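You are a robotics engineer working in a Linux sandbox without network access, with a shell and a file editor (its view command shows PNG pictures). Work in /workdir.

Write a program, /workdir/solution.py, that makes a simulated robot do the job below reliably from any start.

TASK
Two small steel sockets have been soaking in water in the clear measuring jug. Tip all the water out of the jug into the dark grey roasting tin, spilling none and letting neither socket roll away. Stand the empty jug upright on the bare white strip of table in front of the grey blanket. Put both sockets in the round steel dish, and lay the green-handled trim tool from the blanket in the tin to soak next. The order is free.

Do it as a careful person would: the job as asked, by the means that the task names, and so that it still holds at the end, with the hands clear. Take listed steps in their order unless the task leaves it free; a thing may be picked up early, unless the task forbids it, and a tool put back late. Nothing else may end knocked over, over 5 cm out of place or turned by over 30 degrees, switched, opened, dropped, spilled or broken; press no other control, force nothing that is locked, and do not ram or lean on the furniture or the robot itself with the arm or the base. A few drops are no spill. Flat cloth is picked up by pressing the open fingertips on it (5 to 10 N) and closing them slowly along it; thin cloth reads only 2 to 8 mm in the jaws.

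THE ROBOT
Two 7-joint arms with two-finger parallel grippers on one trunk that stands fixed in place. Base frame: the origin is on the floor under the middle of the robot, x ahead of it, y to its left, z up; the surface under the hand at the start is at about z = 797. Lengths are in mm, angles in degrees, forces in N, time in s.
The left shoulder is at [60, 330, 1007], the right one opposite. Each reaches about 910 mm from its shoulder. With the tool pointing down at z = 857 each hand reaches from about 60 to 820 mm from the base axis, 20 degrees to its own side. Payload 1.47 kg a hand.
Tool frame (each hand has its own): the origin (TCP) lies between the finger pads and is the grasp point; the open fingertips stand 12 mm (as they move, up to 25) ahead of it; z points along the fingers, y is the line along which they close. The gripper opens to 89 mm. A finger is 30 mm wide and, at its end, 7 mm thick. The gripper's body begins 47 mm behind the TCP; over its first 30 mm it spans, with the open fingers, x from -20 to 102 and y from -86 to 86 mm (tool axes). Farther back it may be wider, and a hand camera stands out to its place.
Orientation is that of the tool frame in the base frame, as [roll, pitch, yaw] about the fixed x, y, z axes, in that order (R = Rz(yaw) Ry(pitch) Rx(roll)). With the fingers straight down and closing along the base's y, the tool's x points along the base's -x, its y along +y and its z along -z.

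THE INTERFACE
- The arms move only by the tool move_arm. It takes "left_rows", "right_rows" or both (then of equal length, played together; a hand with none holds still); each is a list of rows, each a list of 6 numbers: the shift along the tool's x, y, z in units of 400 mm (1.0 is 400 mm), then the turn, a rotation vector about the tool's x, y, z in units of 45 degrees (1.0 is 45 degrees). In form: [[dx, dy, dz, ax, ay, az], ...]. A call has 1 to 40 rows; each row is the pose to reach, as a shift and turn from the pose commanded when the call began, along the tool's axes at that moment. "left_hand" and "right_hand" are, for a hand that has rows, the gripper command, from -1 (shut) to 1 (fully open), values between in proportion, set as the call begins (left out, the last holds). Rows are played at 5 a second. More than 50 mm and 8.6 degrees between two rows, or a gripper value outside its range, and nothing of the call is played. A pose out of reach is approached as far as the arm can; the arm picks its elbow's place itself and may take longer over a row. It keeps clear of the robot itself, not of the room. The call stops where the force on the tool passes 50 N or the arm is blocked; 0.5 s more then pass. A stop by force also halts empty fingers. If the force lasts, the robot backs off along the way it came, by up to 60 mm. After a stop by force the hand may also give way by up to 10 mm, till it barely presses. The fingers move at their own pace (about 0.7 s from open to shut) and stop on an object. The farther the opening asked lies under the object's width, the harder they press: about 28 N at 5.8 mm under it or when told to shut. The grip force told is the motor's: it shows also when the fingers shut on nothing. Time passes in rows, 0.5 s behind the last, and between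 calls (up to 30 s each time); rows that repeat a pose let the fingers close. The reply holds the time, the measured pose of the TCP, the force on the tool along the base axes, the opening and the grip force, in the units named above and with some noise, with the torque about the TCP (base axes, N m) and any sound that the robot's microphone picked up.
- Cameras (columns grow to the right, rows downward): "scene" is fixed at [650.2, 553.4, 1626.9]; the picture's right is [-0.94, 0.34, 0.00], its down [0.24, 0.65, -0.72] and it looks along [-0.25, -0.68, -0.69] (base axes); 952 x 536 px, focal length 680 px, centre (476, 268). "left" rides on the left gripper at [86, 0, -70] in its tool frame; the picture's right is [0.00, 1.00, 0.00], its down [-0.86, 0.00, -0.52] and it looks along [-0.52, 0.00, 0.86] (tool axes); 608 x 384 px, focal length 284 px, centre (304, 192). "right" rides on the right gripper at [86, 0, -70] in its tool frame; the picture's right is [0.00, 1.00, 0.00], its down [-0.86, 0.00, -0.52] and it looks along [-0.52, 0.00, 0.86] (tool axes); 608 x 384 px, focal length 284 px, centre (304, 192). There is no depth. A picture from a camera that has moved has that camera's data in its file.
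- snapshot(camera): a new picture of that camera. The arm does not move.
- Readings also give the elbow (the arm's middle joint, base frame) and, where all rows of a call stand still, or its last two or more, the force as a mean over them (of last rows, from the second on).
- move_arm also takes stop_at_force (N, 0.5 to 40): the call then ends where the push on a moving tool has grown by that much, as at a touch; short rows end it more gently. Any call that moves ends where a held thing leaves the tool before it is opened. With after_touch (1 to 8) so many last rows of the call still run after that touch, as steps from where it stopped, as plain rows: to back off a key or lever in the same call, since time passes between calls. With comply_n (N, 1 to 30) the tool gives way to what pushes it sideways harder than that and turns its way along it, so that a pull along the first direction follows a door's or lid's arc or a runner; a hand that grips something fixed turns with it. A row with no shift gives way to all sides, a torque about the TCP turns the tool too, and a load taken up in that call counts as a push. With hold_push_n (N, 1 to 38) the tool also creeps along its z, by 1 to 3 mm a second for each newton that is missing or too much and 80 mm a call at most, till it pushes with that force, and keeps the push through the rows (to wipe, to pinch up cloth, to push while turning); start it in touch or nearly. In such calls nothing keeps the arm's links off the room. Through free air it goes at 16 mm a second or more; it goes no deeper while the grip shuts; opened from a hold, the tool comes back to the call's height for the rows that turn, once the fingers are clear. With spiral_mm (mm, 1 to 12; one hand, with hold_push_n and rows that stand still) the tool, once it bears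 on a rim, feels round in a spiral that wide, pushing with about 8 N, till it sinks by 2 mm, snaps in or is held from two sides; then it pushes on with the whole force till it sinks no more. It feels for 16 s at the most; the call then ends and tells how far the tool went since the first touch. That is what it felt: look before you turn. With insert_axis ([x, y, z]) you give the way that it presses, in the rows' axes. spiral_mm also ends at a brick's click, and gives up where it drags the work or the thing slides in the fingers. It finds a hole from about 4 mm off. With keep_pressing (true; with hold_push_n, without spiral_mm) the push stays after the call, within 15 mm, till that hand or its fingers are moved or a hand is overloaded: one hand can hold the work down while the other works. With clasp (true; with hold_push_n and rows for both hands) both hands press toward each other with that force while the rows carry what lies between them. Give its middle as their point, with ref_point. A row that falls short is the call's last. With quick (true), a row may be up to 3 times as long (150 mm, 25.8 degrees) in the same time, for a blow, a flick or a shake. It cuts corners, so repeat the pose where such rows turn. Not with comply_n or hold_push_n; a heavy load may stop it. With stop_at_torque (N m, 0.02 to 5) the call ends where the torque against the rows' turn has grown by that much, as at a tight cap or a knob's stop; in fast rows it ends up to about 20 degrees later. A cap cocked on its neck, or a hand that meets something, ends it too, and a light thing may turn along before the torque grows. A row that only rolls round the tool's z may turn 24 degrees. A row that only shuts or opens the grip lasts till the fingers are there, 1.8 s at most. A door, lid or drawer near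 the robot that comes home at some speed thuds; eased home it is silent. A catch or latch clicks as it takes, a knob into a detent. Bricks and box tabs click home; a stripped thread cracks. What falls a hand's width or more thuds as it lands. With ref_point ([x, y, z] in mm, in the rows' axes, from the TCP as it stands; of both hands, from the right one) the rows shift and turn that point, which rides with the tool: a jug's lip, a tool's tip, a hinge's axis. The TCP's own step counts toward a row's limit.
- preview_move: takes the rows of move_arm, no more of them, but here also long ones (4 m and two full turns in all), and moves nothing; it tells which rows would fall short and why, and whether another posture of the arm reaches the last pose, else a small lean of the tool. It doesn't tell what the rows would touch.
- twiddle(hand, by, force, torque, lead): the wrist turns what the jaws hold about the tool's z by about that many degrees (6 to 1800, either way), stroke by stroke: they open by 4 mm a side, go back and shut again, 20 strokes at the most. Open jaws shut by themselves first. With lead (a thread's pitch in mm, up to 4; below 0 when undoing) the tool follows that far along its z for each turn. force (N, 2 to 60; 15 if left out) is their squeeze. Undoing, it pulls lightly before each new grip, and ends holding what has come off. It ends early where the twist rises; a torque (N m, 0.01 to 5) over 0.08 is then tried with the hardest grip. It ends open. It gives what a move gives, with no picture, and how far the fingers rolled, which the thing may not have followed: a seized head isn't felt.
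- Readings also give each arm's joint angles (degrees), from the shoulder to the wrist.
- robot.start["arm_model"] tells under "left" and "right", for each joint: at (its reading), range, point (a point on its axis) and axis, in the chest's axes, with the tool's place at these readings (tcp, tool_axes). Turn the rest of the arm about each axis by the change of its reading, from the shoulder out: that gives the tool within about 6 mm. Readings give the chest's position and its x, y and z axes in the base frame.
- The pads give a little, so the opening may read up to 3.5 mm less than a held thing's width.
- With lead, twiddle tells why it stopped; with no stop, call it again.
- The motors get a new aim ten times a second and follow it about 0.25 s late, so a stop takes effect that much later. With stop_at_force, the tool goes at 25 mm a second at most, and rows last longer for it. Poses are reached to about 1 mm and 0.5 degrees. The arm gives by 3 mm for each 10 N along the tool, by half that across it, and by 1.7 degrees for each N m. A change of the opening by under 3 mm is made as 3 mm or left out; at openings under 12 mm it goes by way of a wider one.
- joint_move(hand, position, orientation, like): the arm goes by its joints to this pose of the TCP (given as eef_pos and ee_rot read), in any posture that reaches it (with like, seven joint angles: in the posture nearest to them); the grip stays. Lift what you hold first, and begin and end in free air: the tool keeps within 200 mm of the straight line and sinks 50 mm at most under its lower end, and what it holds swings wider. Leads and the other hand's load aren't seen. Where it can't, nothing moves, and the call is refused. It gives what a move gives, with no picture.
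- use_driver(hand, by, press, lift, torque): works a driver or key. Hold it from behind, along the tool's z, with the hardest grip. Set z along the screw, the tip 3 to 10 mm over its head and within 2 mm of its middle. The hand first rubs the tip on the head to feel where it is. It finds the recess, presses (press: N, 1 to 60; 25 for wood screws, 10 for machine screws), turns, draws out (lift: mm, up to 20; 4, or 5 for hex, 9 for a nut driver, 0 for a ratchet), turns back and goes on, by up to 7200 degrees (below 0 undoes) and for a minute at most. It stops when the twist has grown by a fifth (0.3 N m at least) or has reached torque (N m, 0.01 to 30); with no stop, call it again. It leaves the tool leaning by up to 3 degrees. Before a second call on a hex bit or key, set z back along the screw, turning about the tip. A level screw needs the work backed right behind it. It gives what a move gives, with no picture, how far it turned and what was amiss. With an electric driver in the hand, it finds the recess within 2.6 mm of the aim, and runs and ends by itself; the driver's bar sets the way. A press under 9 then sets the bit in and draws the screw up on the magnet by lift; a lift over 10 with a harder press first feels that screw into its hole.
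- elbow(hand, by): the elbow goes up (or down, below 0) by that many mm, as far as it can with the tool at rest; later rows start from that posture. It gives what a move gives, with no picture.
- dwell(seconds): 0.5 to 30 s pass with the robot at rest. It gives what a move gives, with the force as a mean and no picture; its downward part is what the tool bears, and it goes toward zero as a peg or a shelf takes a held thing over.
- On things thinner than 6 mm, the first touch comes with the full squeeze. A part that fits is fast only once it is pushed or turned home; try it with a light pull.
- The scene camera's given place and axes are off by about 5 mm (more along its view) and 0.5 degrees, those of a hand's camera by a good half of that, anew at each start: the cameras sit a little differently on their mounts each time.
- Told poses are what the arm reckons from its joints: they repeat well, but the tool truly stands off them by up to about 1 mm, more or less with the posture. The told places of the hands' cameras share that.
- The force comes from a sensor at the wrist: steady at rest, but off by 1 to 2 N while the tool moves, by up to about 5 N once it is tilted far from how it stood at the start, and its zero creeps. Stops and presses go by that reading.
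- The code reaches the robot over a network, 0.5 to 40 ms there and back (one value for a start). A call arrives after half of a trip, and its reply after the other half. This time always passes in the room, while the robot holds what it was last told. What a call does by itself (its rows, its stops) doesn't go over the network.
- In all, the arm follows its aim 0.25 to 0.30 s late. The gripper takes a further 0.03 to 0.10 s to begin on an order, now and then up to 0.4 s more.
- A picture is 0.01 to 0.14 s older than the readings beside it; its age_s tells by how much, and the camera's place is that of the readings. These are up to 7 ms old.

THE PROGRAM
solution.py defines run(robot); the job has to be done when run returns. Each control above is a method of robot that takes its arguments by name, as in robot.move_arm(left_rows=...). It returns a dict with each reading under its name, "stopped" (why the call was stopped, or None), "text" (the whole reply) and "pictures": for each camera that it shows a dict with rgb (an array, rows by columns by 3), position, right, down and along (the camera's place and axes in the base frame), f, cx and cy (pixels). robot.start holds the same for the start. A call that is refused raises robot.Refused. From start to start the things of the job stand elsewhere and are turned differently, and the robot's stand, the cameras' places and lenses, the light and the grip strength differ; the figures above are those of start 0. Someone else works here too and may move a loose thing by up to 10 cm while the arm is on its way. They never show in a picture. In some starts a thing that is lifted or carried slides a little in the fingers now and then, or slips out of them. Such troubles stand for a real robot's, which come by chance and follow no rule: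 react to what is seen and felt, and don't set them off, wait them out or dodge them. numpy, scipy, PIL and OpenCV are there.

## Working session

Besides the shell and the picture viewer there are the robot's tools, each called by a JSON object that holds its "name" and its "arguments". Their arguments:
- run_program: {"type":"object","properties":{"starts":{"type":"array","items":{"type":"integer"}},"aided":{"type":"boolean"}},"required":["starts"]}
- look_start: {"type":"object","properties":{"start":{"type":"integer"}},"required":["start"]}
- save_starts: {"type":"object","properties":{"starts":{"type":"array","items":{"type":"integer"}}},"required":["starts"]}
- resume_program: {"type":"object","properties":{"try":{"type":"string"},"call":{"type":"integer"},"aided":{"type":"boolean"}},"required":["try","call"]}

Start 0 reads:
clock: 0.0
left_eef_pos: [366.6, 136.9, 1147.0]
left_ee_rot: [-179.8, -0.1, 179.9]
left_contact_force: [0.0, 0.0, 0.0]
left_torque: [0.0, 0.0, 0.0]
left_width: 88.7
left_grip_force: 0.0
left_joint angles: [68.9, -23.7, -27.2, 107.3, -10.4, 93.9, -137.1]
left_elbow: [55.0, 409.1, 1294.0]
right_eef_pos: [325.4, -217.5, 1150.3]
right_ee_rot: [-180.0, 0.0, -180.0]
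right_contact_force: [0.0, 0.0, 0.0]
right_torque: [0.0, 0.0, 0.0]
right_width: 88.7
right_grip_force: 0.1
right_joint angles: [68.0, -40.1, -26.1, 116.1, -16.7, 100.5, -135.7]
right_elbow: [24.2, -480.1, 1262.0]
chest position: [0.0, -0.0, 1007.0]
chest axes: [[1.0, -0.0002, 0.0], [0.0002, 1.0, 0.0], [0.0, 0.0, 1.0]]
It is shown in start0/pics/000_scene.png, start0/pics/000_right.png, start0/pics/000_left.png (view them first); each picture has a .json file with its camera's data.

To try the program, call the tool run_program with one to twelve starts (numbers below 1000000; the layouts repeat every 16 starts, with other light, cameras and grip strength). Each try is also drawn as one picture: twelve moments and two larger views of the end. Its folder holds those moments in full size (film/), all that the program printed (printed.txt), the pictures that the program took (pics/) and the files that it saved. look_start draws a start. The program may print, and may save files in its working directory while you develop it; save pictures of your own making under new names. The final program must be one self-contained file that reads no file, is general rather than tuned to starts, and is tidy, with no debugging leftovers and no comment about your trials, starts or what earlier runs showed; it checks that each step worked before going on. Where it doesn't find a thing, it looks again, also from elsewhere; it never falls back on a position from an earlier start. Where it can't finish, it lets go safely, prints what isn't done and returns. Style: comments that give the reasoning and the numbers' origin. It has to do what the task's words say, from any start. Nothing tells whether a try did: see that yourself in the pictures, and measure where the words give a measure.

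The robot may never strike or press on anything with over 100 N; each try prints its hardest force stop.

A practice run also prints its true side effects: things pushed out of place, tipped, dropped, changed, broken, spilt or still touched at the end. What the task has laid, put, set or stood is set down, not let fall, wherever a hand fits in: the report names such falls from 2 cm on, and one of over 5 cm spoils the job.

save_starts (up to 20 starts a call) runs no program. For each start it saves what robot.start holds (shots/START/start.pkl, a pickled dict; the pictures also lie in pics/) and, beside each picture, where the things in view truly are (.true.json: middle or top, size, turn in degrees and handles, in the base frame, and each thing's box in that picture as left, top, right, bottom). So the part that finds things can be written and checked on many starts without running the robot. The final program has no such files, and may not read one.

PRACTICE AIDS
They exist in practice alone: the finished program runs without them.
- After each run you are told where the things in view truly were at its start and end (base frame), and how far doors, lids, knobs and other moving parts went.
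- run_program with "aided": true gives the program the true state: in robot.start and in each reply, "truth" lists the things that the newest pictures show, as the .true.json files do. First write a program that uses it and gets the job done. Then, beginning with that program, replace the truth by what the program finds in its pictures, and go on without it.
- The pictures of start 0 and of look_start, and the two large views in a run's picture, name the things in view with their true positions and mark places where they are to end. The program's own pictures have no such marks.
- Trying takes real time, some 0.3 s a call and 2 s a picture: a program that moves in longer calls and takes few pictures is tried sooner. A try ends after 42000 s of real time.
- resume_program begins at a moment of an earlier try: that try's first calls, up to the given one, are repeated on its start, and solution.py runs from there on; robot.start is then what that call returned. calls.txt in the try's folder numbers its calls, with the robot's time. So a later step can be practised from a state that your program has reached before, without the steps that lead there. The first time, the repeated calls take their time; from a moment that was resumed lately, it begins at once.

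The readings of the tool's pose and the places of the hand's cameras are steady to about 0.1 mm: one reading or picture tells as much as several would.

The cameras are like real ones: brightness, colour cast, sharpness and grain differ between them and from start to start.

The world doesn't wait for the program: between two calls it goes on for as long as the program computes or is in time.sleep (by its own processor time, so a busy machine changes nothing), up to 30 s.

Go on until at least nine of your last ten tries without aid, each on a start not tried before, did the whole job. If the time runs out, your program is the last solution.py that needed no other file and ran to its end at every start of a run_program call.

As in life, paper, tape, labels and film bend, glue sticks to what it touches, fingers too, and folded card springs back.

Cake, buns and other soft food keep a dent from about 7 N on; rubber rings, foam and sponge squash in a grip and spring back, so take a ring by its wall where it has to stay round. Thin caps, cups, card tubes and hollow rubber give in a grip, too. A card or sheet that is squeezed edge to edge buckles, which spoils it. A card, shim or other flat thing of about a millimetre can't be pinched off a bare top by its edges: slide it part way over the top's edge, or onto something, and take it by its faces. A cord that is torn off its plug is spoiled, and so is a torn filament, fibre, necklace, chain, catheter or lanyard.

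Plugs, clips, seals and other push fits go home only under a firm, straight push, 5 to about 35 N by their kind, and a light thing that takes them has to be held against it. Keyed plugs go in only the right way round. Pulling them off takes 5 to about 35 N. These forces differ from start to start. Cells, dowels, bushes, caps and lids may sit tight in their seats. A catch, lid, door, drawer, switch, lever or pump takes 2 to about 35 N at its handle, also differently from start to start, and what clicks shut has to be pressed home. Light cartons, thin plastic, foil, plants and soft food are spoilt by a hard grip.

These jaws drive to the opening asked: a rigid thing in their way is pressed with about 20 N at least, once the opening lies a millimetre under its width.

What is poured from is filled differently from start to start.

```bash
cd /workdir; ls -laR . | head -50; cat start0/pics/*.json; nproc; free -g; python3 -c "import numpy, scipy, cv2, PIL; print(numpy.__version__, scipy.__version__, cv2.__version__, PIL.__version__)"; python3 --version; pip list 2>/dev/null
```

```text
.:
total 16
drwxr-xr-x  4 agent agent 4096 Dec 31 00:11 .
drwxr-xr-x 22 root  root  4096 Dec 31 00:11 ..
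drwxr-xr-x  2 agent agent 4096 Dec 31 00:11 pics
drwxr-xr-x  3 agent agent 4096 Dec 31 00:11 start0

./pics:
total 8
drwxr-xr-x 2 agent agent 4096 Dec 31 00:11 .
drwxr-xr-x 4 agent agent 4096 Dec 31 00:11 ..

./start0:
total 12
drwxr-xr-x 3 agent agent 4096 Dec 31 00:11 .
drwxr-xr-x 4 agent agent 4096 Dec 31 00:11 ..
drwxr-xr-x 2 agent agent 4096 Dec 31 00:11 pics

./start0/pics:
total 1704
drwxr-xr-x 2 agent agent   4096 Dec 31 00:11 .
drwxr-xr-x 3 agent agent   4096 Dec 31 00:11 ..
-rw-r--r-- 1 agent agent    194 Jan  1  1970 000_left.json
-rw-r--r-- 1 agent agent 376438 Jan  1  1970 000_left.png
-rw-r--r-- 1 agent agent    196 Jan  1  1970 000_right.json
-rw-r--r-- 1 agent agent 433115 Jan  1  1970 000_right.png
-rw-r--r-- 1 agent agent    194 Jan  1  1970 000_scene.json
-rw-r--r-- 1 agent agent 910321 Jan  1  1970 000_scene.png
{"position": [280.8, 137.1, 1215.6], "right": [0.0011, 1.0, -0.0038], "down": [0.8569, 0.0011, 0.5155], "along": [0.5155, -0.0038, -0.8569], "f": 283.8, "cx": 304.0, "cy": 192.0, "age_s": 0.129}{"position": [239.0, -217.6, 1220.0], "right": [-0.0007, 1.0, -0.0009], "down": [0.8565, 0.0011, 0.5161], "along": [0.5161, -0.0003, -0.8565], "f": 283.8, "cx": 304.0, "cy": 192.0, "age_s": 0.102}{"position": [650.2, 553.4, 1626.9], "right": [-0.9403, 0.3404, 0.0], "down": [0.2351, 0.6494, -0.7232], "along": [-0.2461, -0.68, -0.6907], "f": 680.0, "cx": 476.0, "cy": 268.0, "age_s": 0.103}2
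               total        used        free      shared  buff/cache   available
Mem:               3           0           3           0           0           3
Swap:              0           0           0
2.3.5 1.16.1 4.12.0 12.3.0
Python 3.13.15
```

View /workdir/start0/pics/000_scene.png

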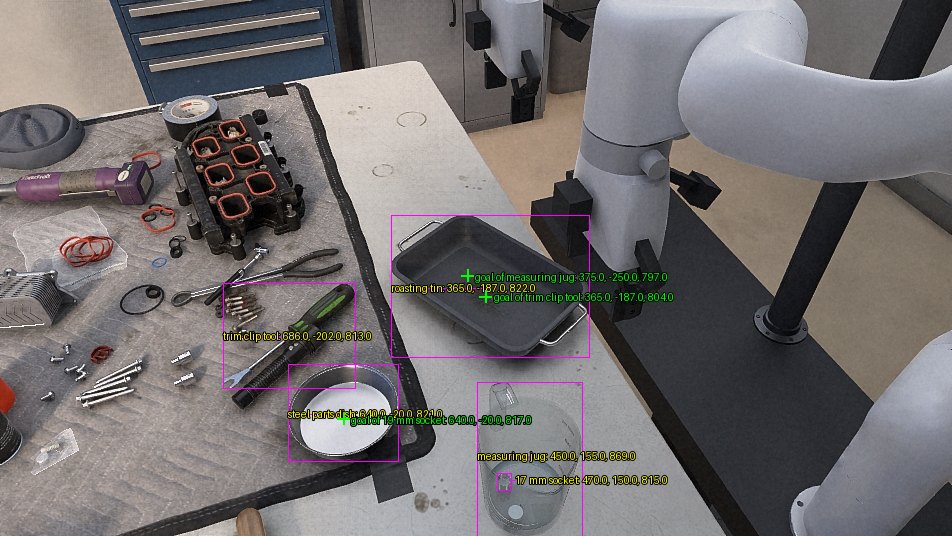

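View /workdir/start0/pics/000_left.png

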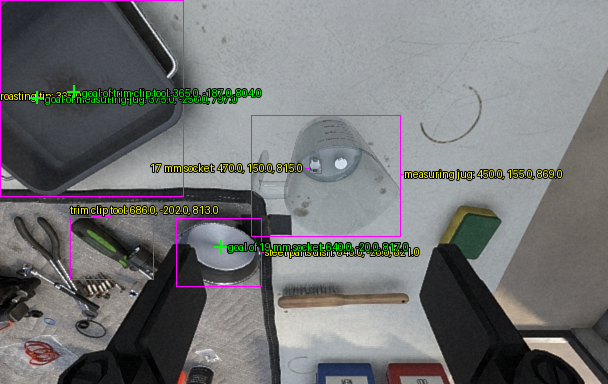

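View /workdir/start0/pics/000_right.png

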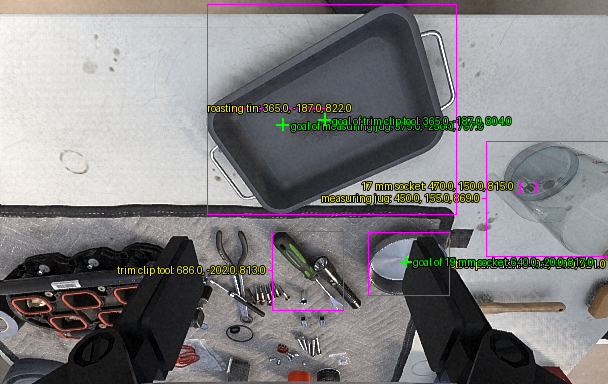

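{"name": "save_starts", "arguments": {"starts": [0,1,2,3,4,5,6,7,8,9,10,11,12,13,14,15]}}

```text
shots/0: start.pkl, pics/000_scene.true.json, pics/000_right.true.json, pics/000_left.true.json
shots/1: start.pkl, pics/000_scene.true.json, pics/000_right.true.json, pics/000_left.true.json
shots/2: start.pkl, pics/000_scene.true.json, pics/000_right.true.json, pics/000_left.true.json
shots/3: start.pkl, pics/000_scene.true.json, pics/000_right.true.json, pics/000_left.true.json
shots/4: start.pkl, pics/000_scene.true.json, pics/000_right.true.json, pics/000_left.true.json
shots/5: start.pkl, pics/000_scene.true.json, pics/000_right.true.json, pics/000_left.true.json
shots/6: start.pkl, pics/000_scene.true.json, pics/000_right.true.json, pics/000_left.true.json
shots/7: start.pkl, pics/000_scene.true.json, pics/000_right.true.json, pics/000_left.true.json
shots/8: start.pkl, pics/000_scene.true.json, pics/000_right.true.json, pics/000_left.true.json
shots/9: start.pkl, pics/000_scene.true.json, pics/000_right.true.json, pics/000_left.true.json
shots/10: start.pkl, pics/000_scene.true.json, pics/000_right.true.json, pics/000_left.true.json
shots/11: start.pkl, pics/000_scene.true.json, pics/000_right.true.json, pics/000_left.true.json
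shots/12: start.pkl, pics/000_scene.true.json, pics/000_right.true.json, pics/000_left.true.json
shots/13: start.pkl, pics/000_scene.true.json, pics/000_right.true.json, pics/000_left.true.json
shots/14: start.pkl, pics/000_scene.true.json, pics/000_right.true.json, pics/000_left.true.json
shots/15: start.pkl, pics/000_scene.true.json, pics/000_right.true.json, pics/000_left.true.json
```

```bash
cd /workdir; ls -R shots/0; for f in shots/0/pics/*.true.json; do echo $f; cat $f; echo; done; python3 -c "
import pickle
d=pickle.load(open('shots/0/start.pkl','rb'))
for k,v in d.items():
    if k=='pictures':
        for c,p in v.items(): print(c,{a:(b.shape if a=='rgb' else b) for a,b in p.items()})
    else: print(k,':',v)
"
```

```text
shots/0:
pics
start.pkl

shots/0/pics:
000_left.json
000_left.png
000_left.true.json
000_right.json
000_right.png
000_right.true.json
000_scene.json
000_scene.png
000_scene.true.json
shots/0/pics/000_left.true.json
{"time_s": 0.0, "things": [{"name": "measuring jug", "centre": [450.0, 155.0, 869.0], "size": [173.0, 120.0, 145.0], "yaw": -90.0, "tilt": 0, "foot_top_z": [797.0, 942.0], "handles": [[450.0, 75.0, 877.0]], "box": [251, 115, 400, 236]}, {"name": "roasting tin", "centre": [365.0, -187.0, 822.0], "size": [340.0, 200.0, 50.0], "yaw": -62.0, "tilt": 0, "foot_top_z": [797.0, 847.0], "handles": [[287.0, -40.0, 844.0], [443.0, -335.0, 844.0]], "box": [0, 0, 183, 196]}, {"name": "bare table strip", "top": [375.0, -250.0, 797.0], "size": [1540.0, 270.0], "yaw": -90.0}, {"name": "17 mm socket", "centre": [470.0, 150.0, 815.0], "size": [24.0, 21.0, 28.0], "yaw": -90.0, "tilt": 0, "foot_top_z": [801.0, 829.0], "box": [309, 159, 321, 173]}, {"name": "steel parts dish", "centre": [640.0, -20.0, 821.0], "size": [150.0, 146.0, 42.0], "yaw": -90.0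, "tilt": 0, "foot_top_z": [800.0, 842.0], "box": [176, 218, 261, 286]}, {"name": "trim clip tool", "centre": [686.0, -202.0, 813.0], "size": [146.0, 222.0, 30.0], "yaw": -90.0, "tilt": 2, "foot_top_z": [794.0, 832.0], "box": [70, 217, 153, 279]}]}
shots/0/pics/000_right.true.json
{"time_s": 0.0, "things": [{"name": "measuring jug", "centre": [450.0, 155.0, 869.0], "size": [173.0, 120.0, 145.0], "yaw": -90.0, "tilt": 0, "foot_top_z": [797.0, 942.0], "handles": [[450.0, 75.0, 877.0]], "box": [486, 141, 608, 256]}, {"name": "roasting tin", "centre": [365.0, -187.0, 822.0], "size": [340.0, 200.0, 50.0], "yaw": -62.0, "tilt": 0, "foot_top_z": [797.0, 847.0], "handles": [[287.0, -40.0, 844.0], [443.0, -335.0, 844.0]], "box": [207, 4, 456, 214]}, {"name": "bare table strip", "top": [375.0, -250.0, 797.0], "size": [1540.0, 270.0], "yaw": -90.0}, {"name": "17 mm socket", "centre": [470.0, 150.0, 815.0], "size": [24.0, 21.0, 28.0], "yaw": -90.0, "tilt": 0, "foot_top_z": [801.0, 829.0], "box": [520, 181, 536, 193]}, {"name": "steel parts dish", "centre": [640.0, -20.0, 821.0], "size": [150.0, 146.0, 42.0], "yaw": -90.0, "tilt": 0, "foot_top_z": [800.0, 842.0], "box": [368, 232, 449, 295]}, {"name": "trim clip tool", "centre": [686.0, -202.0, 813.0], "size": [146.0, 222.0, 30.0], "yaw": -90.0, "tilt": 2, "foot_top_z": [794.0, 832.0], "box": [272, 231, 343, 310]}]}
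shots/0/pics/000_scene.true.json
{"time_s": 0.0, "things": [{"name": "measuring jug", "centre": [450.0, 155.0, 869.0], "size": [173.0, 120.0, 145.0], "yaw": -90.0, "tilt": 0, "foot_top_z": [797.0, 942.0], "handles": [[450.0, 75.0, 877.0]], "box": [477, 382, 582, 536]}, {"name": "roasting tin", "centre": [365.0, -187.0, 822.0], "size": [340.0, 200.0, 50.0], "yaw": -62.0, "tilt": 0, "foot_top_z": [797.0, 847.0], "handles": [[287.0, -40.0, 844.0], [443.0, -335.0, 844.0]], "box": [391, 215, 589, 357]}, {"name": "bare table strip", "top": [375.0, -250.0, 797.0], "size": [1540.0, 270.0], "yaw": -90.0}, {"name": "17 mm socket", "centre": [470.0, 150.0, 815.0], "size": [24.0, 21.0, 28.0], "yaw": -90.0, "tilt": 0, "foot_top_z": [801.0, 829.0], "box": [497, 473, 511, 490]}, {"name": "steel parts dish", "centre": [640.0, -20.0, 821.0], "size": [150.0, 146.0, 42.0], "yaw": -90.0, "tilt": 0, "foot_top_z": [800.0, 842.0], "box": [288, 364, 398, 461]}, {"name": "trim clip tool", "centre": [686.0, -202.0, 813.0], "size": [146.0, 222.0, 30.0], "yaw": -90.0, "tilt": 2, "foot_top_z": [794.0, 832.0], "box": [223, 283, 355, 388]}]}
stopped : None
text : clock: 0.0
left_eef_pos: [366.6, 136.9, 1147.0]
left_ee_rot: [-179.8, -0.1, 179.9]
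left_contact_force: [0.0, 0.0, 0.0]
left_torque: [0.0, 0.0, 0.0]
left_width: 88.7
left_grip_force: 0.0
left_joint angles: [68.9, -23.7, -27.2, 107.3, -10.4, 93.9, -137.1]
left_elbow: [55.0, 409.1, 1294.0]
right_eef_pos: [325.4, -217.5, 1150.3]
right_ee_rot: [-180.0, 0.0, -180.0]
right_contact_force: [0.0, 0.0, 0.0]
right_torque: [0.0, 0.0, 0.0]
right_width: 88.7
right_grip_force: 0.1
right_joint angles: [68.0, -40.1, -26.1, 116.1, -16.7, 100.5, -135.7]
right_elbow: [24.2, -480.1, 1262.0]
chest position: [0.0, -0.0, 1007.0]
chest axes: [[1.0, -0.0002, 0.0], [0.0002, 1.0, 0.0], [0.0, 0.0, 1.0]]
clock : 0.0
left_eef_pos : [366.6, 136.9, 1147.0]
left_ee_rot : [-179.8, -0.1, 179.9]
left_contact_force : [0.0, 0.0, 0.0]
left_torque : [0.0, 0.0, 0.0]
left_width : 88.7
left_grip_force : 0.0
left_joint angles : [68.9, -23.7, -27.2, 107.3, -10.4, 93.9, -137.1]
left_elbow : [55.0, 409.1, 1294.0]
right_eef_pos : [325.4, -217.5, 1150.3]
right_ee_rot : [-180.0, 0.0, -180.0]
right_contact_force : [0.0, 0.0, 0.0]
right_torque : [0.0, 0.0, 0.0]
right_width : 88.7
right_grip_force : 0.1
right_joint angles : [68.0, -40.1, -26.1, 116.1, -16.7, 100.5, -135.7]
right_elbow : [24.2, -480.1, 1262.0]
chest position : [0.0, -0.0, 1007.0]
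chest axes : [[1.0, -0.0002, 0.0], [0.0002, 1.0, 0.0], [0.0, 0.0, 1.0]]
scene {'position': array([ 650.2,  553.4, 1626.9]), 'right': array([-0.9403,  0.3404,  0.    ]), 'down': array([ 0.2351,  0.6494, -0.7232]), 'along': array([-0.2461, -0.68  , -0.6907]), 'f': 680.0, 'cx': 476.0, 'cy': 268.0, 'age_s': 0.103, 'rgb': (536, 952, 3)}
right {'position': array([ 239. , -217.6, 1220. ]), 'right': array([-7.e-04,  1.e+00, -9.e-04]), 'down': array([0.8565, 0.0011, 0.5161]), 'along': array([ 5.161e-01, -3.000e-04, -8.565e-01]), 'f': 283.8, 'cx': 304.0, 'cy': 192.0, 'age_s': 0.102, 'rgb': (384, 608, 3)}
left {'position': array([ 280.8,  137.1, 1215.6]), 'right': array([ 0.0011,  1.    , -0.0038]), 'down': array([0.8569, 0.0011, 0.5155]), 'along': array([ 0.5155, -0.0038, -0.8569]), 'f': 283.8, 'cx': 304.0, 'cy': 192.0, 'age_s': 0.129, 'rgb': (384, 608, 3)}
arm_model : {'left': {'at': [68.91, -23.7, -27.18, 107.32, -10.45, 93.87, -137.07], 'range': [[-175.0, 175.0], [-116.0, 118.0], [-175.0, 175.0], [-3.0, 181.0], [-175.0, 175.0], [-95.0, 178.0], [-175.0, 175.0]], 'point': [[60.0, 330.0, 0.0], [60.0, 330.0, 0.0], [17.6, 439.9, 268.3], [55.4, 408.6, 287.1], [311.2, 189.6, 386.6], [311.2, 189.6, 386.6], [366.7, 137.5, 289.7]], 'axis': [[0.0, 0.0, -1.0], [0.933, 0.3598, 0.0], [0.1446, -0.375, -0.9157], [0.6794, 0.7104, -0.1836], [-0.7298, 0.6802, -0.0686], [0.682, 0.7314, -0.0027], [0.001, 0.0028, 1.0]], 'slides': [False, False, False, False, False, False, False], 'tcp': [366.6, 137.1, 139.9], 'tool_axes': [[-1.0, 0.0013, 0.001], [0.0013, 1.0, -0.0028], [-0.001, -0.0028, -1.0]]}, 'right': {'at': [67.99, -40.09, -26.1, 116.1, -16.74, 100.51, -135.72], 'range': [[-175.0, 175.0], [-116.0, 118.0], [-175.0, 175.0], [-3.0, 181.0], [-175.0, 175.0], [-95.0, 178.0], [-175.0, 175.0]], 'point':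 [[60.0, -330.0, 0.0], [60.0, -330.0, 0.0], [-10.7, -504.9, 224.1], [24.2, -480.2, 254.5], [271.1, -270.5, 390.1], [271.1, -270.5, 390.1], [325.5, -217.3, 293.1]], 'axis': [[0.0, 0.0, 1.0], [-0.9271, 0.3748, 0.0], [-0.2414, -0.5971, 0.765], [-0.7064, 0.6486, 0.2833], [0.7037, 0.6866, 0.1828], [-0.6984, 0.7157, 0.0002], [0.0001, 0.0003, -1.0]], 'slides': [False, False, False, False, False, False, False], 'tcp': [325.5, -217.3, 143.3], 'tool_axes': [[-1.0, -0.0004, -0.0001], [-0.0004, 1.0, 0.0003], [0.0001, 0.0003, -1.0]]}}
```

```bash
cd /workdir; mkdir -p dev; cat > dev/common.py <<'E'
import json, pickle, numpy as np, cv2, glob, os
def load(s):
    return pickle.load(open(f'/workdir/shots/{s}/start.pkl','rb'))
def truth(s):
    T={}
    for c in ('scene','left','right'):
        for t in json.load(open(f'/workdir/shots/{s}/pics/000_{c}.true.json'))['things']:
            T.setdefault(t['name'],t)
    return T
def save(name,rgb):
    cv2.imwrite(name,cv2.cvtColor(np.ascontiguousarray(rgb),cv2.COLOR_RGB2BGR))
def grid(ims,n):
    ims=list(ims)
    while len(ims)%n: ims.append(np.zeros_like(ims[0]))
    return np.vstack([np.hstack(ims[i:i+n]) for i in range(0,len(ims),n)])
E
cd dev; python3 -c "
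from common import *
for s in range(16):
    d=load(s);T=truth(s)
    print('---',s,d['left_eef_pos'],d['right_eef_pos'],d['chest position'],d['chest axes'][0],d['pictures']['scene']['position'],d['pictures']['scene']['f'],d['pictures']['left']['f'])
    for n,t in sorted(T.items()):
        print('   ',n,{k:v for k,v in t.items() if k not in('name','box')})
for k in range(4):
    save(f'g{k}.png',grid([load(s)['pictures']['scene']['rgb'] for s in range(4*k,4*k+4)],2))
"
```

```text
--- 0 [366.6, 136.9, 1147.0] [325.4, -217.5, 1150.3] [0.0, -0.0, 1007.0] [1.0, -0.0002, 0.0] [ 650.2  553.4 1626.9] 680.0 283.8
    17 mm socket {'centre': [470.0, 150.0, 815.0], 'size': [24.0, 21.0, 28.0], 'yaw': -90.0, 'tilt': 0, 'foot_top_z': [801.0, 829.0]}
    bare table strip {'top': [375.0, -250.0, 797.0], 'size': [1540.0, 270.0], 'yaw': -90.0}
    measuring jug {'centre': [450.0, 155.0, 869.0], 'size': [173.0, 120.0, 145.0], 'yaw': -90.0, 'tilt': 0, 'foot_top_z': [797.0, 942.0], 'handles': [[450.0, 75.0, 877.0]]}
    roasting tin {'centre': [365.0, -187.0, 822.0], 'size': [340.0, 200.0, 50.0], 'yaw': -62.0, 'tilt': 0, 'foot_top_z': [797.0, 847.0], 'handles': [[287.0, -40.0, 844.0], [443.0, -335.0, 844.0]]}
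    steel parts dish {'centre': [640.0, -20.0, 821.0], 'size': [150.0, 146.0, 42.0], 'yaw': -90.0, 'tilt': 0, 'foot_top_z': [800.0, 842.0]}
    trim clip tool {'centre': [686.0, -202.0, 813.0], 'size': [146.0, 222.0, 30.0], 'yaw': -90.0, 'tilt': 2, 'foot_top_z': [794.0, 832.0]}
--- 1 [379.3, 97.1, 1153.3] [347.5, -180.1, 1214.2] [-0.2, 0.0, 1007.2] [1.0, -0.0002, 0.0] [ 718.2  370.1 1679.6] 615.4 283.8
    17 mm socket {'centre': [420.0, 150.0, 815.0], 'size': [24.0, 21.0, 28.0], 'yaw': -90.0, 'tilt': 0, 'foot_top_z': [801.0, 829.0]}
    bare table strip {'top': [325.0, -250.0, 797.0], 'size': [1540.0, 270.0], 'yaw': -90.0}
    measuring jug {'centre': [400.0, 155.0, 869.0], 'size': [173.0, 120.0, 145.0], 'yaw': -90.0, 'tilt': 0, 'foot_top_z': [797.0, 942.0], 'handles': [[400.0, 75.0, 877.0]]}
    roasting tin {'centre': [352.0, -292.0, 822.0], 'size': [340.0, 200.0, 50.0], 'yaw': -81.0, 'tilt': 0, 'foot_top_z': [797.0, 847.0], 'handles': [[325.0, -127.0, 844.0], [379.0, -457.0, 844.0]]}
    steel parts dish {'centre': [590.0, -20.0, 821.0], 'size': [150.0, 146.0, 42.0], 'yaw': -90.0, 'tilt': 0, 'foot_top_z': [800.0, 842.0]}
    trim clip tool {'centre': [636.0, -202.0, 813.0], 'size': [146.0, 222.0, 30.0], 'yaw': -90.0, 'tilt': 2, 'foot_top_z': [794.0, 832.0]}
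--- 2 [332.1, 207.2, 1168.9] [369.9, -128.5, 1157.2] [-0.2, 0.1, 1006.8] [1.0, 0.0, 0.0] [ 347.8  773.  1974.9] 736.3 283.8
    17 mm socket {'centre': [520.0, 250.0, 815.0], 'size': [24.0, 21.0, 28.0], 'yaw': -90.0, 'tilt': 0, 'foot_top_z': [801.0, 829.0]}
    bare table strip {'top': [425.0, -150.0, 797.0], 'size': [1540.0, 270.0], 'yaw': -90.0}
    measuring jug {'centre': [500.0, 255.0, 869.0], 'size': [173.0, 120.0, 145.0], 'yaw': -90.0, 'tilt': 0, 'foot_top_z': [797.0, 942.0], 'handles': [[500.0, 175.0, 877.0]]}
    roasting tin {'centre': [486.0, -90.0, 822.0], 'size': [340.0, 200.0, 50.0], 'yaw': -92.0, 'tilt': 0, 'foot_top_z': [797.0, 847.0], 'handles': [[493.0, 77.0, 844.0], [479.0, -257.0, 844.0]]}
    steel parts dish {'centre': [690.0, 80.0, 821.0], 'size': [150.0, 146.0, 42.0], 'yaw': -90.0, 'tilt': 0, 'foot_top_z': [800.0, 842.0]}
    trim clip tool {'centre': [736.0, -102.0, 813.0], 'size': [146.0, 222.0, 30.0], 'yaw': -90.0, 'tilt': 2, 'foot_top_z': [794.0, 832.0]}
--- 3 [363.0, 146.1, 1205.4] [361.3, -149.5, 1210.7] [-0.1, 0.1, 1007.0] [1.0, -0.0002, 0.0] [ 323.8  734.4 1550.2] 736.3 283.8
    17 mm socket {'centre': [520.0, 200.0, 815.0], 'size': [24.0, 21.0, 28.0], 'yaw': -90.0, 'tilt': 0, 'foot_top_z': [801.0, 829.0]}
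    bare table strip {'top': [425.0, -200.0, 797.0], 'size': [1540.0, 270.0], 'yaw': -90.0}
    measuring jug {'centre': [500.0, 205.0, 869.0], 'size': [173.0, 120.0, 145.0], 'yaw': -90.0, 'tilt': 0, 'foot_top_z': [797.0, 942.0], 'handles': [[500.0, 125.0, 877.0]]}
    roasting tin {'centre': [393.0, -92.0, 822.0], 'size': [340.0, 200.0, 50.0], 'yaw': 97.0, 'tilt': 0, 'foot_top_z': [797.0, 847.0], 'handles': [[414.0, -258.0, 844.0], [372.0, 74.0, 844.0]]}
    steel parts dish {'centre': [690.0, 30.0, 821.0], 'size': [150.0, 146.0, 42.0], 'yaw': -90.0, 'tilt': 0, 'foot_top_z': [800.0, 842.0]}
    trim clip tool {'centre': [736.0, -152.0, 813.0], 'size': [146.0, 222.0, 30.0], 'yaw': -90.0, 'tilt': 2, 'foot_top_z': [794.0, 832.0]}
--- 4 [354.4, 167.1, 1118.3] [381.3, -90.3, 1200.8] [-0.2, -0.1, 1007.1] [1.0, -0.0002, 0.0] [ 212.1  991.7 1845.3] 736.3 283.8
    17 mm socket {'centre': [470.0, 250.0, 815.0], 'size': [24.0, 21.0, 28.0], 'yaw': -90.0, 'tilt': 0, 'foot_top_z': [801.0, 829.0]}
    bare table strip {'top': [375.0, -150.0, 797.0], 'size': [1540.0, 270.0], 'yaw': -90.0}
    measuring jug {'centre': [450.0, 255.0, 869.0], 'size': [173.0, 120.0, 145.0], 'yaw': -90.0, 'tilt': 0, 'foot_top_z': [797.0, 942.0], 'handles': [[450.0, 175.0, 877.0]]}
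    roasting tin {'centre': [321.0, -60.0, 822.0], 'size': [340.0, 200.0, 50.0], 'yaw': -87.0, 'tilt': 0, 'foot_top_z': [797.0, 847.0], 'handles': [[313.0, 107.0, 844.0], [329.0, -227.0, 844.0]]}
    steel parts dish {'centre': [640.0, 80.0, 821.0], 'size': [150.0, 146.0, 42.0], 'yaw': -90.0, 'tilt': 0, 'foot_top_z': [800.0, 842.0]}
    trim clip tool {'centre': [686.0, -102.0, 813.0], 'size': [146.0, 222.0, 30.0], 'yaw': -90.0, 'tilt': 2, 'foot_top_z': [794.0, 832.0]}
--- 5 [374.6, 114.3, 1221.5] [352.2, -169.7, 1214.2] [0.2, 0.1, 1007.0] [1.0, -0.0002, 0.0] [ 333.   587.5 1661.8] 736.3 283.8
    17 mm socket {'centre': [420.0, 200.0, 815.0], 'size': [24.0, 21.0, 28.0], 'yaw': -90.0, 'tilt': 0, 'foot_top_z': [801.0, 829.0]}
    bare table strip {'top': [325.0, -200.0, 797.0], 'size': [1540.0, 270.0], 'yaw': -90.0}
    measuring jug {'centre': [400.0, 205.0, 869.0], 'size': [173.0, 120.0, 145.0], 'yaw': -90.0, 'tilt': 0, 'foot_top_z': [797.0, 942.0], 'handles': [[400.0, 125.0, 877.0]]}
    roasting tin {'centre': [299.0, -177.0, 822.0], 'size': [340.0, 200.0, 50.0], 'yaw': -85.0, 'tilt': 0, 'foot_top_z': [797.0, 847.0], 'handles': [[286.0, -11.0, 844.0], [312.0, -344.0, 844.0]]}
    steel parts dish {'centre': [590.0, 30.0, 821.0], 'size': [150.0, 146.0, 42.0], 'yaw': -90.0, 'tilt': 0, 'foot_top_z': [800.0, 842.0]}
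    trim clip tool {'centre': [636.0, -152.0, 813.0], 'size': [146.0, 222.0, 30.0], 'yaw': -90.0, 'tilt': 2, 'foot_top_z': [794.0, 832.0]}
--- 6 [388.6, 48.9, 1097.8] [320.3, -225.1, 1220.2] [-0.0, -0.0, 1007.0] [1.0, -0.0002, 0.0] [ 525.8  380.  1733.6] 531.1 283.8
    17 mm socket {'centre': [470.0, 150.0, 815.0], 'size': [24.0, 21.0, 28.0], 'yaw': -90.0, 'tilt': 0, 'foot_top_z': [801.0, 829.0]}
    bare table strip {'top': [375.0, -250.0, 797.0], 'size': [1540.0, 270.0], 'yaw': -90.0}
    measuring jug {'centre': [450.0, 155.0, 869.0], 'size': [173.0, 120.0, 145.0], 'yaw': -90.0, 'tilt': 0, 'foot_top_z': [797.0, 942.0], 'handles': [[450.0, 75.0, 877.0]]}
    roasting tin {'centre': [314.0, -365.0, 822.0], 'size': [340.0, 200.0, 50.0], 'yaw': -89.0, 'tilt': 0, 'foot_top_z': [797.0, 847.0], 'handles': [[310.0, -198.0, 844.0], [318.0, -532.0, 844.0]]}
    steel parts dish {'centre': [640.0, -20.0, 821.0], 'size': [150.0, 146.0, 42.0], 'yaw': -90.0, 'tilt': 0, 'foot_top_z': [800.0, 842.0]}
    trim clip tool {'centre': [686.0, -202.0, 813.0], 'size': [146.0, 222.0, 30.0], 'yaw': -90.0, 'tilt': 2, 'foot_top_z': [794.0, 832.0]}
--- 7 [372.1, 123.5, 1185.4] [371.8, -122.1, 1130.6] [-0.0, 0.1, 1007.1] [1.0, 0.0, 0.0] [ 764.7  525.4 1687.7] 695.5 283.8
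    17 mm socket {'centre': [520.0, 200.0, 815.0], 'size': [24.0, 21.0, 28.0], 'yaw': -90.0, 'tilt': 0, 'foot_top_z': [801.0, 829.0]}
    bare table strip {'top': [425.0, -200.0, 797.0], 'size': [1540.0, 270.0], 'yaw': -90.0}
    measuring jug {'centre': [500.0, 205.0, 869.0], 'size': [173.0, 120.0, 145.0], 'yaw': -90.0, 'tilt': 0, 'foot_top_z': [797.0, 942.0], 'handles': [[500.0, 125.0, 877.0]]}
    roasting tin {'centre': [404.0, -127.0, 822.0], 'size': [340.0, 200.0, 50.0], 'yaw': -64.0, 'tilt': 0, 'foot_top_z': [797.0, 847.0], 'handles': [[330.0, 23.0, 844.0], [478.0, -277.0, 844.0]]}
    steel parts dish {'centre': [690.0, 30.0, 821.0], 'size': [150.0, 146.0, 42.0], 'yaw': -90.0, 'tilt': 0, 'foot_top_z': [800.0, 842.0]}
    trim clip tool {'centre': [736.0, -152.0, 813.0], 'size': [146.0, 222.0, 30.0], 'yaw': -90.0, 'tilt': 2, 'foot_top_z': [794.0, 832.0]}
--- 8 [372.3, 120.5, 1205.4] [349.7, -176.2, 1176.5] [0.0, 0.1, 1007.0] [1.0, -0.0002, 0.0] [ 605.2  587.6 1589.7] 605.4 283.8
    17 mm socket {'centre': [520.0, 200.0, 815.0], 'size': [24.0, 21.0, 28.0], 'yaw': -90.0, 'tilt': 0, 'foot_top_z': [801.0, 829.0]}
    bare table strip {'top': [425.0, -200.0, 797.0], 'size': [1540.0, 270.0], 'yaw': -90.0}
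    measuring jug {'centre': [500.0, 205.0, 869.0], 'size': [173.0, 120.0, 145.0], 'yaw': -90.0, 'tilt': 0, 'foot_top_z': [797.0, 942.0], 'handles': [[500.0, 125.0, 877.0]]}
    roasting tin {'centre': [375.0, -297.0, 822.0], 'size': [340.0, 200.0, 50.0], 'yaw': 84.0, 'tilt': 0, 'foot_top_z': [797.0, 847.0], 'handles': [[359.0, -463.0, 844.0], [391.0, -131.0, 844.0]]}
    steel parts dish {'centre': [690.0, 30.0, 821.0], 'size': [150.0, 146.0, 42.0], 'yaw': -90.0, 'tilt': 0, 'foot_top_z': [800.0, 842.0]}
    trim clip tool {'centre': [736.0, -152.0, 813.0], 'size': [146.0, 222.0, 30.0], 'yaw': -90.0, 'tilt': 2, 'foot_top_z': [794.0, 832.0]}
--- 9 [364.8, 143.4, 1187.3] [355.4, -164.8, 1152.6] [-0.2, -0.1, 1006.9] [1.0, -0.0002, 0.0] [ 592.8  582.9 1726.4] 736.3 283.8
    17 mm socket {'centre': [470.0, 200.0, 815.0], 'size': [24.0, 21.0, 28.0], 'yaw': -90.0, 'tilt': 0, 'foot_top_z': [801.0, 829.0]}
    bare table strip {'top': [375.0, -200.0, 797.0], 'size': [1540.0, 270.0], 'yaw': -90.0}
    measuring jug {'centre': [450.0, 205.0, 869.0], 'size': [173.0, 120.0, 145.0], 'yaw': -90.0, 'tilt': 0, 'foot_top_z': [797.0, 942.0], 'handles': [[450.0, 125.0, 877.0]]}
    roasting tin {'centre': [344.0, -82.0, 822.0], 'size': [340.0, 200.0, 50.0], 'yaw': -96.0, 'tilt': 0, 'foot_top_z': [797.0, 847.0], 'handles': [[361.0, 84.0, 844.0], [326.0, -248.0, 844.0]]}
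    steel parts dish {'centre': [634.0, 60.0, 821.0], 'size': [150.0, 146.0, 42.0], 'yaw': 174.0, 'tilt': 0, 'foot_top_z': [800.0, 842.0]}
    trim clip tool {'centre': [686.0, -152.0, 813.0], 'size': [146.0, 222.0, 30.0], 'yaw': -90.0, 'tilt': 2, 'foot_top_z': [794.0, 832.0]}
--- 10 [356.6, 161.7, 1156.1] [353.5, -168.0, 1166.0] [0.1, -0.0, 1007.0] [1.0, -0.0002, 0.0] [ 709.4  422.8 1739.7] 617.3 283.8
    17 mm socket {'centre': [470.0, 200.0, 815.0], 'size': [24.0, 21.0, 28.0], 'yaw': -90.0, 'tilt': 0, 'foot_top_z': [801.0, 829.0]}
    bare table strip {'top': [375.0, -200.0, 797.0], 'size': [1540.0, 270.0], 'yaw': -90.0}
    measuring jug {'centre': [450.0, 205.0, 869.0], 'size': [173.0, 120.0, 145.0], 'yaw': -90.0, 'tilt': 0, 'foot_top_z': [797.0, 942.0], 'handles': [[450.0, 125.0, 877.0]]}
    roasting tin {'centre': [355.0, -180.0, 822.0], 'size': [340.0, 200.0, 50.0], 'yaw': -83.0, 'tilt': 0, 'foot_top_z': [797.0, 847.0], 'handles': [[336.0, -14.0, 844.0], [374.0, -346.0, 844.0]]}
    steel parts dish {'centre': [640.0, 30.0, 821.0], 'size': [150.0, 146.0, 42.0], 'yaw': -90.0, 'tilt': 0, 'foot_top_z': [800.0, 842.0]}
    trim clip tool {'centre': [686.0, -152.0, 813.0], 'size': [146.0, 222.0, 30.0], 'yaw': -90.0, 'tilt': 2, 'foot_top_z': [794.0, 832.0]}
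--- 11 [364.5, 143.4, 1157.3] [367.9, -134.0, 1203.6] [-0.0, 0.0, 1007.1] [1.0, -0.0002, 0.0] [ 619.1  442.2 1751.6] 594.8 283.8
    17 mm socket {'centre': [470.0, 200.0, 815.0], 'size': [24.0, 21.0, 28.0], 'yaw': -90.0, 'tilt': 0, 'foot_top_z': [801.0, 829.0]}
    bare table strip {'top': [375.0, -200.0, 797.0], 'size': [1540.0, 270.0], 'yaw': -90.0}
    measuring jug {'centre': [450.0, 205.0, 869.0], 'size': [173.0, 120.0, 145.0], 'yaw': -90.0, 'tilt': 0, 'foot_top_z': [797.0, 942.0], 'handles': [[450.0, 125.0, 877.0]]}
    roasting tin {'centre': [333.0, -190.0, 822.0], 'size': [340.0, 200.0, 50.0], 'yaw': 77.0, 'tilt': 0, 'foot_top_z': [797.0, 847.0], 'handles': [[296.0, -353.0, 844.0], [370.0, -27.0, 844.0]]}
    steel parts dish {'centre': [658.0, 60.0, 821.0], 'size': [150.0, 146.0, 42.0], 'yaw': 1.0, 'tilt': 0, 'foot_top_z': [800.0, 842.0]}
    trim clip tool {'centre': [686.0, -152.0, 813.0], 'size': [146.0, 222.0, 30.0], 'yaw': -90.0, 'tilt': 2, 'foot_top_z': [794.0, 832.0]}
--- 12 [359.5, 155.5, 1196.5] [355.9, -164.0, 1183.0] [-0.1, 0.1, 1006.9] [1.0, -0.0002, 0.0] [ 795.8  480.6 1648.7] 624.5 283.8
    17 mm socket {'centre': [520.0, 200.0, 815.0], 'size': [24.0, 21.0, 28.0], 'yaw': -90.0, 'tilt': 0, 'foot_top_z': [801.0, 829.0]}
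    bare table strip {'top': [425.0, -200.0, 797.0], 'size': [1540.0, 270.0], 'yaw': -90.0}
    measuring jug {'centre': [500.0, 205.0, 869.0], 'size': [173.0, 120.0, 145.0], 'yaw': -90.0, 'tilt': 0, 'foot_top_z': [797.0, 942.0], 'handles': [[500.0, 125.0, 877.0]]}
    roasting tin {'centre': [469.0, -203.0, 822.0], 'size': [340.0, 200.0, 50.0], 'yaw': 96.0, 'tilt': 0, 'foot_top_z': [797.0, 847.0], 'handles': [[487.0, -369.0, 844.0], [451.0, -37.0, 844.0]]}
    steel parts dish {'centre': [690.0, 30.0, 821.0], 'size': [150.0, 146.0, 42.0], 'yaw': -90.0, 'tilt': 0, 'foot_top_z': [800.0, 842.0]}
    trim clip tool {'centre': [736.0, -152.0, 813.0], 'size': [146.0, 222.0, 30.0], 'yaw': -90.0, 'tilt': 2, 'foot_top_z': [794.0, 832.0]}
--- 13 [365.7, 140.4, 1151.7] [327.2, -215.2, 1190.7] [0.0, -0.1, 1007.0] [1.0, -0.0002, 0.0] [ 412.3   80.1 1924.8] 660.8 283.8
    17 mm socket {'centre': [470.0, 150.0, 815.0], 'size': [24.0, 21.0, 28.0], 'yaw': -90.0, 'tilt': 0, 'foot_top_z': [801.0, 829.0]}
    bare table strip {'top': [375.0, -250.0, 797.0], 'size': [1540.0, 270.0], 'yaw': -90.0}
    measuring jug {'centre': [450.0, 155.0, 869.0], 'size': [173.0, 120.0, 145.0], 'yaw': -90.0, 'tilt': 0, 'foot_top_z': [797.0, 942.0], 'handles': [[450.0, 75.0, 877.0]]}
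    roasting tin {'centre': [333.0, -175.0, 822.0], 'size': [340.0, 200.0, 50.0], 'yaw': -92.0, 'tilt': 0, 'foot_top_z': [797.0, 847.0], 'handles': [[337.0, -8.0, 844.0], [329.0, -342.0, 844.0]]}
    steel parts dish {'centre': [608.0, 6.0, 821.0], 'size': [150.0, 146.0, 42.0], 'yaw': -92.0, 'tilt': 0, 'foot_top_z': [800.0, 842.0]}
    trim clip tool {'centre': [686.0, -202.0, 813.0], 'size': [146.0, 222.0, 30.0], 'yaw': -90.0, 'tilt': 2, 'foot_top_z': [794.0, 832.0]}
--- 14 [362.6, 148.0, 1197.2] [358.3, -158.4, 1180.7] [0.1, 0.0, 1006.9] [1.0, -0.0002, 0.0] [ 252.   593.8 1531.9] 736.3 283.8
    17 mm socket {'centre': [470.0, 200.0, 815.0], 'size': [24.0, 21.0, 28.0], 'yaw': -90.0, 'tilt': 0, 'foot_top_z': [801.0, 829.0]}
    bare table strip {'top': [375.0, -200.0, 797.0], 'size': [1540.0, 270.0], 'yaw': -90.0}
    measuring jug {'centre': [450.0, 205.0, 869.0], 'size': [173.0, 120.0, 145.0], 'yaw': -90.0, 'tilt': 0, 'foot_top_z': [797.0, 942.0], 'handles': [[450.0, 125.0, 877.0]]}
    roasting tin {'centre': [374.0, -258.0, 822.0], 'size': [340.0, 200.0, 50.0], 'yaw': 82.0, 'tilt': 0, 'foot_top_z': [797.0, 847.0], 'handles': [[350.0, -423.0, 844.0], [398.0, -93.0, 844.0]]}
    steel parts dish {'centre': [640.0, 30.0, 821.0], 'size': [150.0, 146.0, 42.0], 'yaw': -90.0, 'tilt': 0, 'foot_top_z': [800.0, 842.0]}
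    trim clip tool {'centre': [686.0, -152.0, 813.0], 'size': [146.0, 222.0, 30.0], 'yaw': -90.0, 'tilt': 2, 'foot_top_z': [794.0, 832.0]}
--- 15 [373.3, 118.2, 1148.7] [362.9, -146.9, 1227.5] [-0.1, 0.0, 1007.0] [1.0, -0.0002, 0.0] [ 633.4  779.5 1914.5] 736.3 283.8
    17 mm socket {'centre': [470.0, 200.0, 815.0], 'size': [24.0, 21.0, 28.0], 'yaw': -90.0, 'tilt': 0, 'foot_top_z': [801.0, 829.0]}
    bare table strip {'top': [375.0, -200.0, 797.0], 'size': [1540.0, 270.0], 'yaw': -90.0}
    measuring jug {'centre': [450.0, 205.0, 869.0], 'size': [173.0, 120.0, 145.0], 'yaw': -90.0, 'tilt': 0, 'foot_top_z': [797.0, 942.0], 'handles': [[450.0, 125.0, 877.0]]}
    roasting tin {'centre': [371.0, -190.0, 822.0], 'size': [340.0, 200.0, 50.0], 'yaw': -72.0, 'tilt': 0, 'foot_top_z': [797.0, 847.0], 'handles': [[318.0, -32.0, 844.0], [424.0, -348.0, 844.0]]}
    steel parts dish {'centre': [640.0, 30.0, 821.0], 'size': [150.0, 146.0, 42.0], 'yaw': -90.0, 'tilt': 0, 'foot_top_z': [800.0, 842.0]}
    trim clip tool {'centre': [686.0, -152.0, 813.0], 'size': [146.0, 222.0, 30.0], 'yaw': -90.0, 'tilt': 2, 'foot_top_z': [794.0, 832.0]}
```

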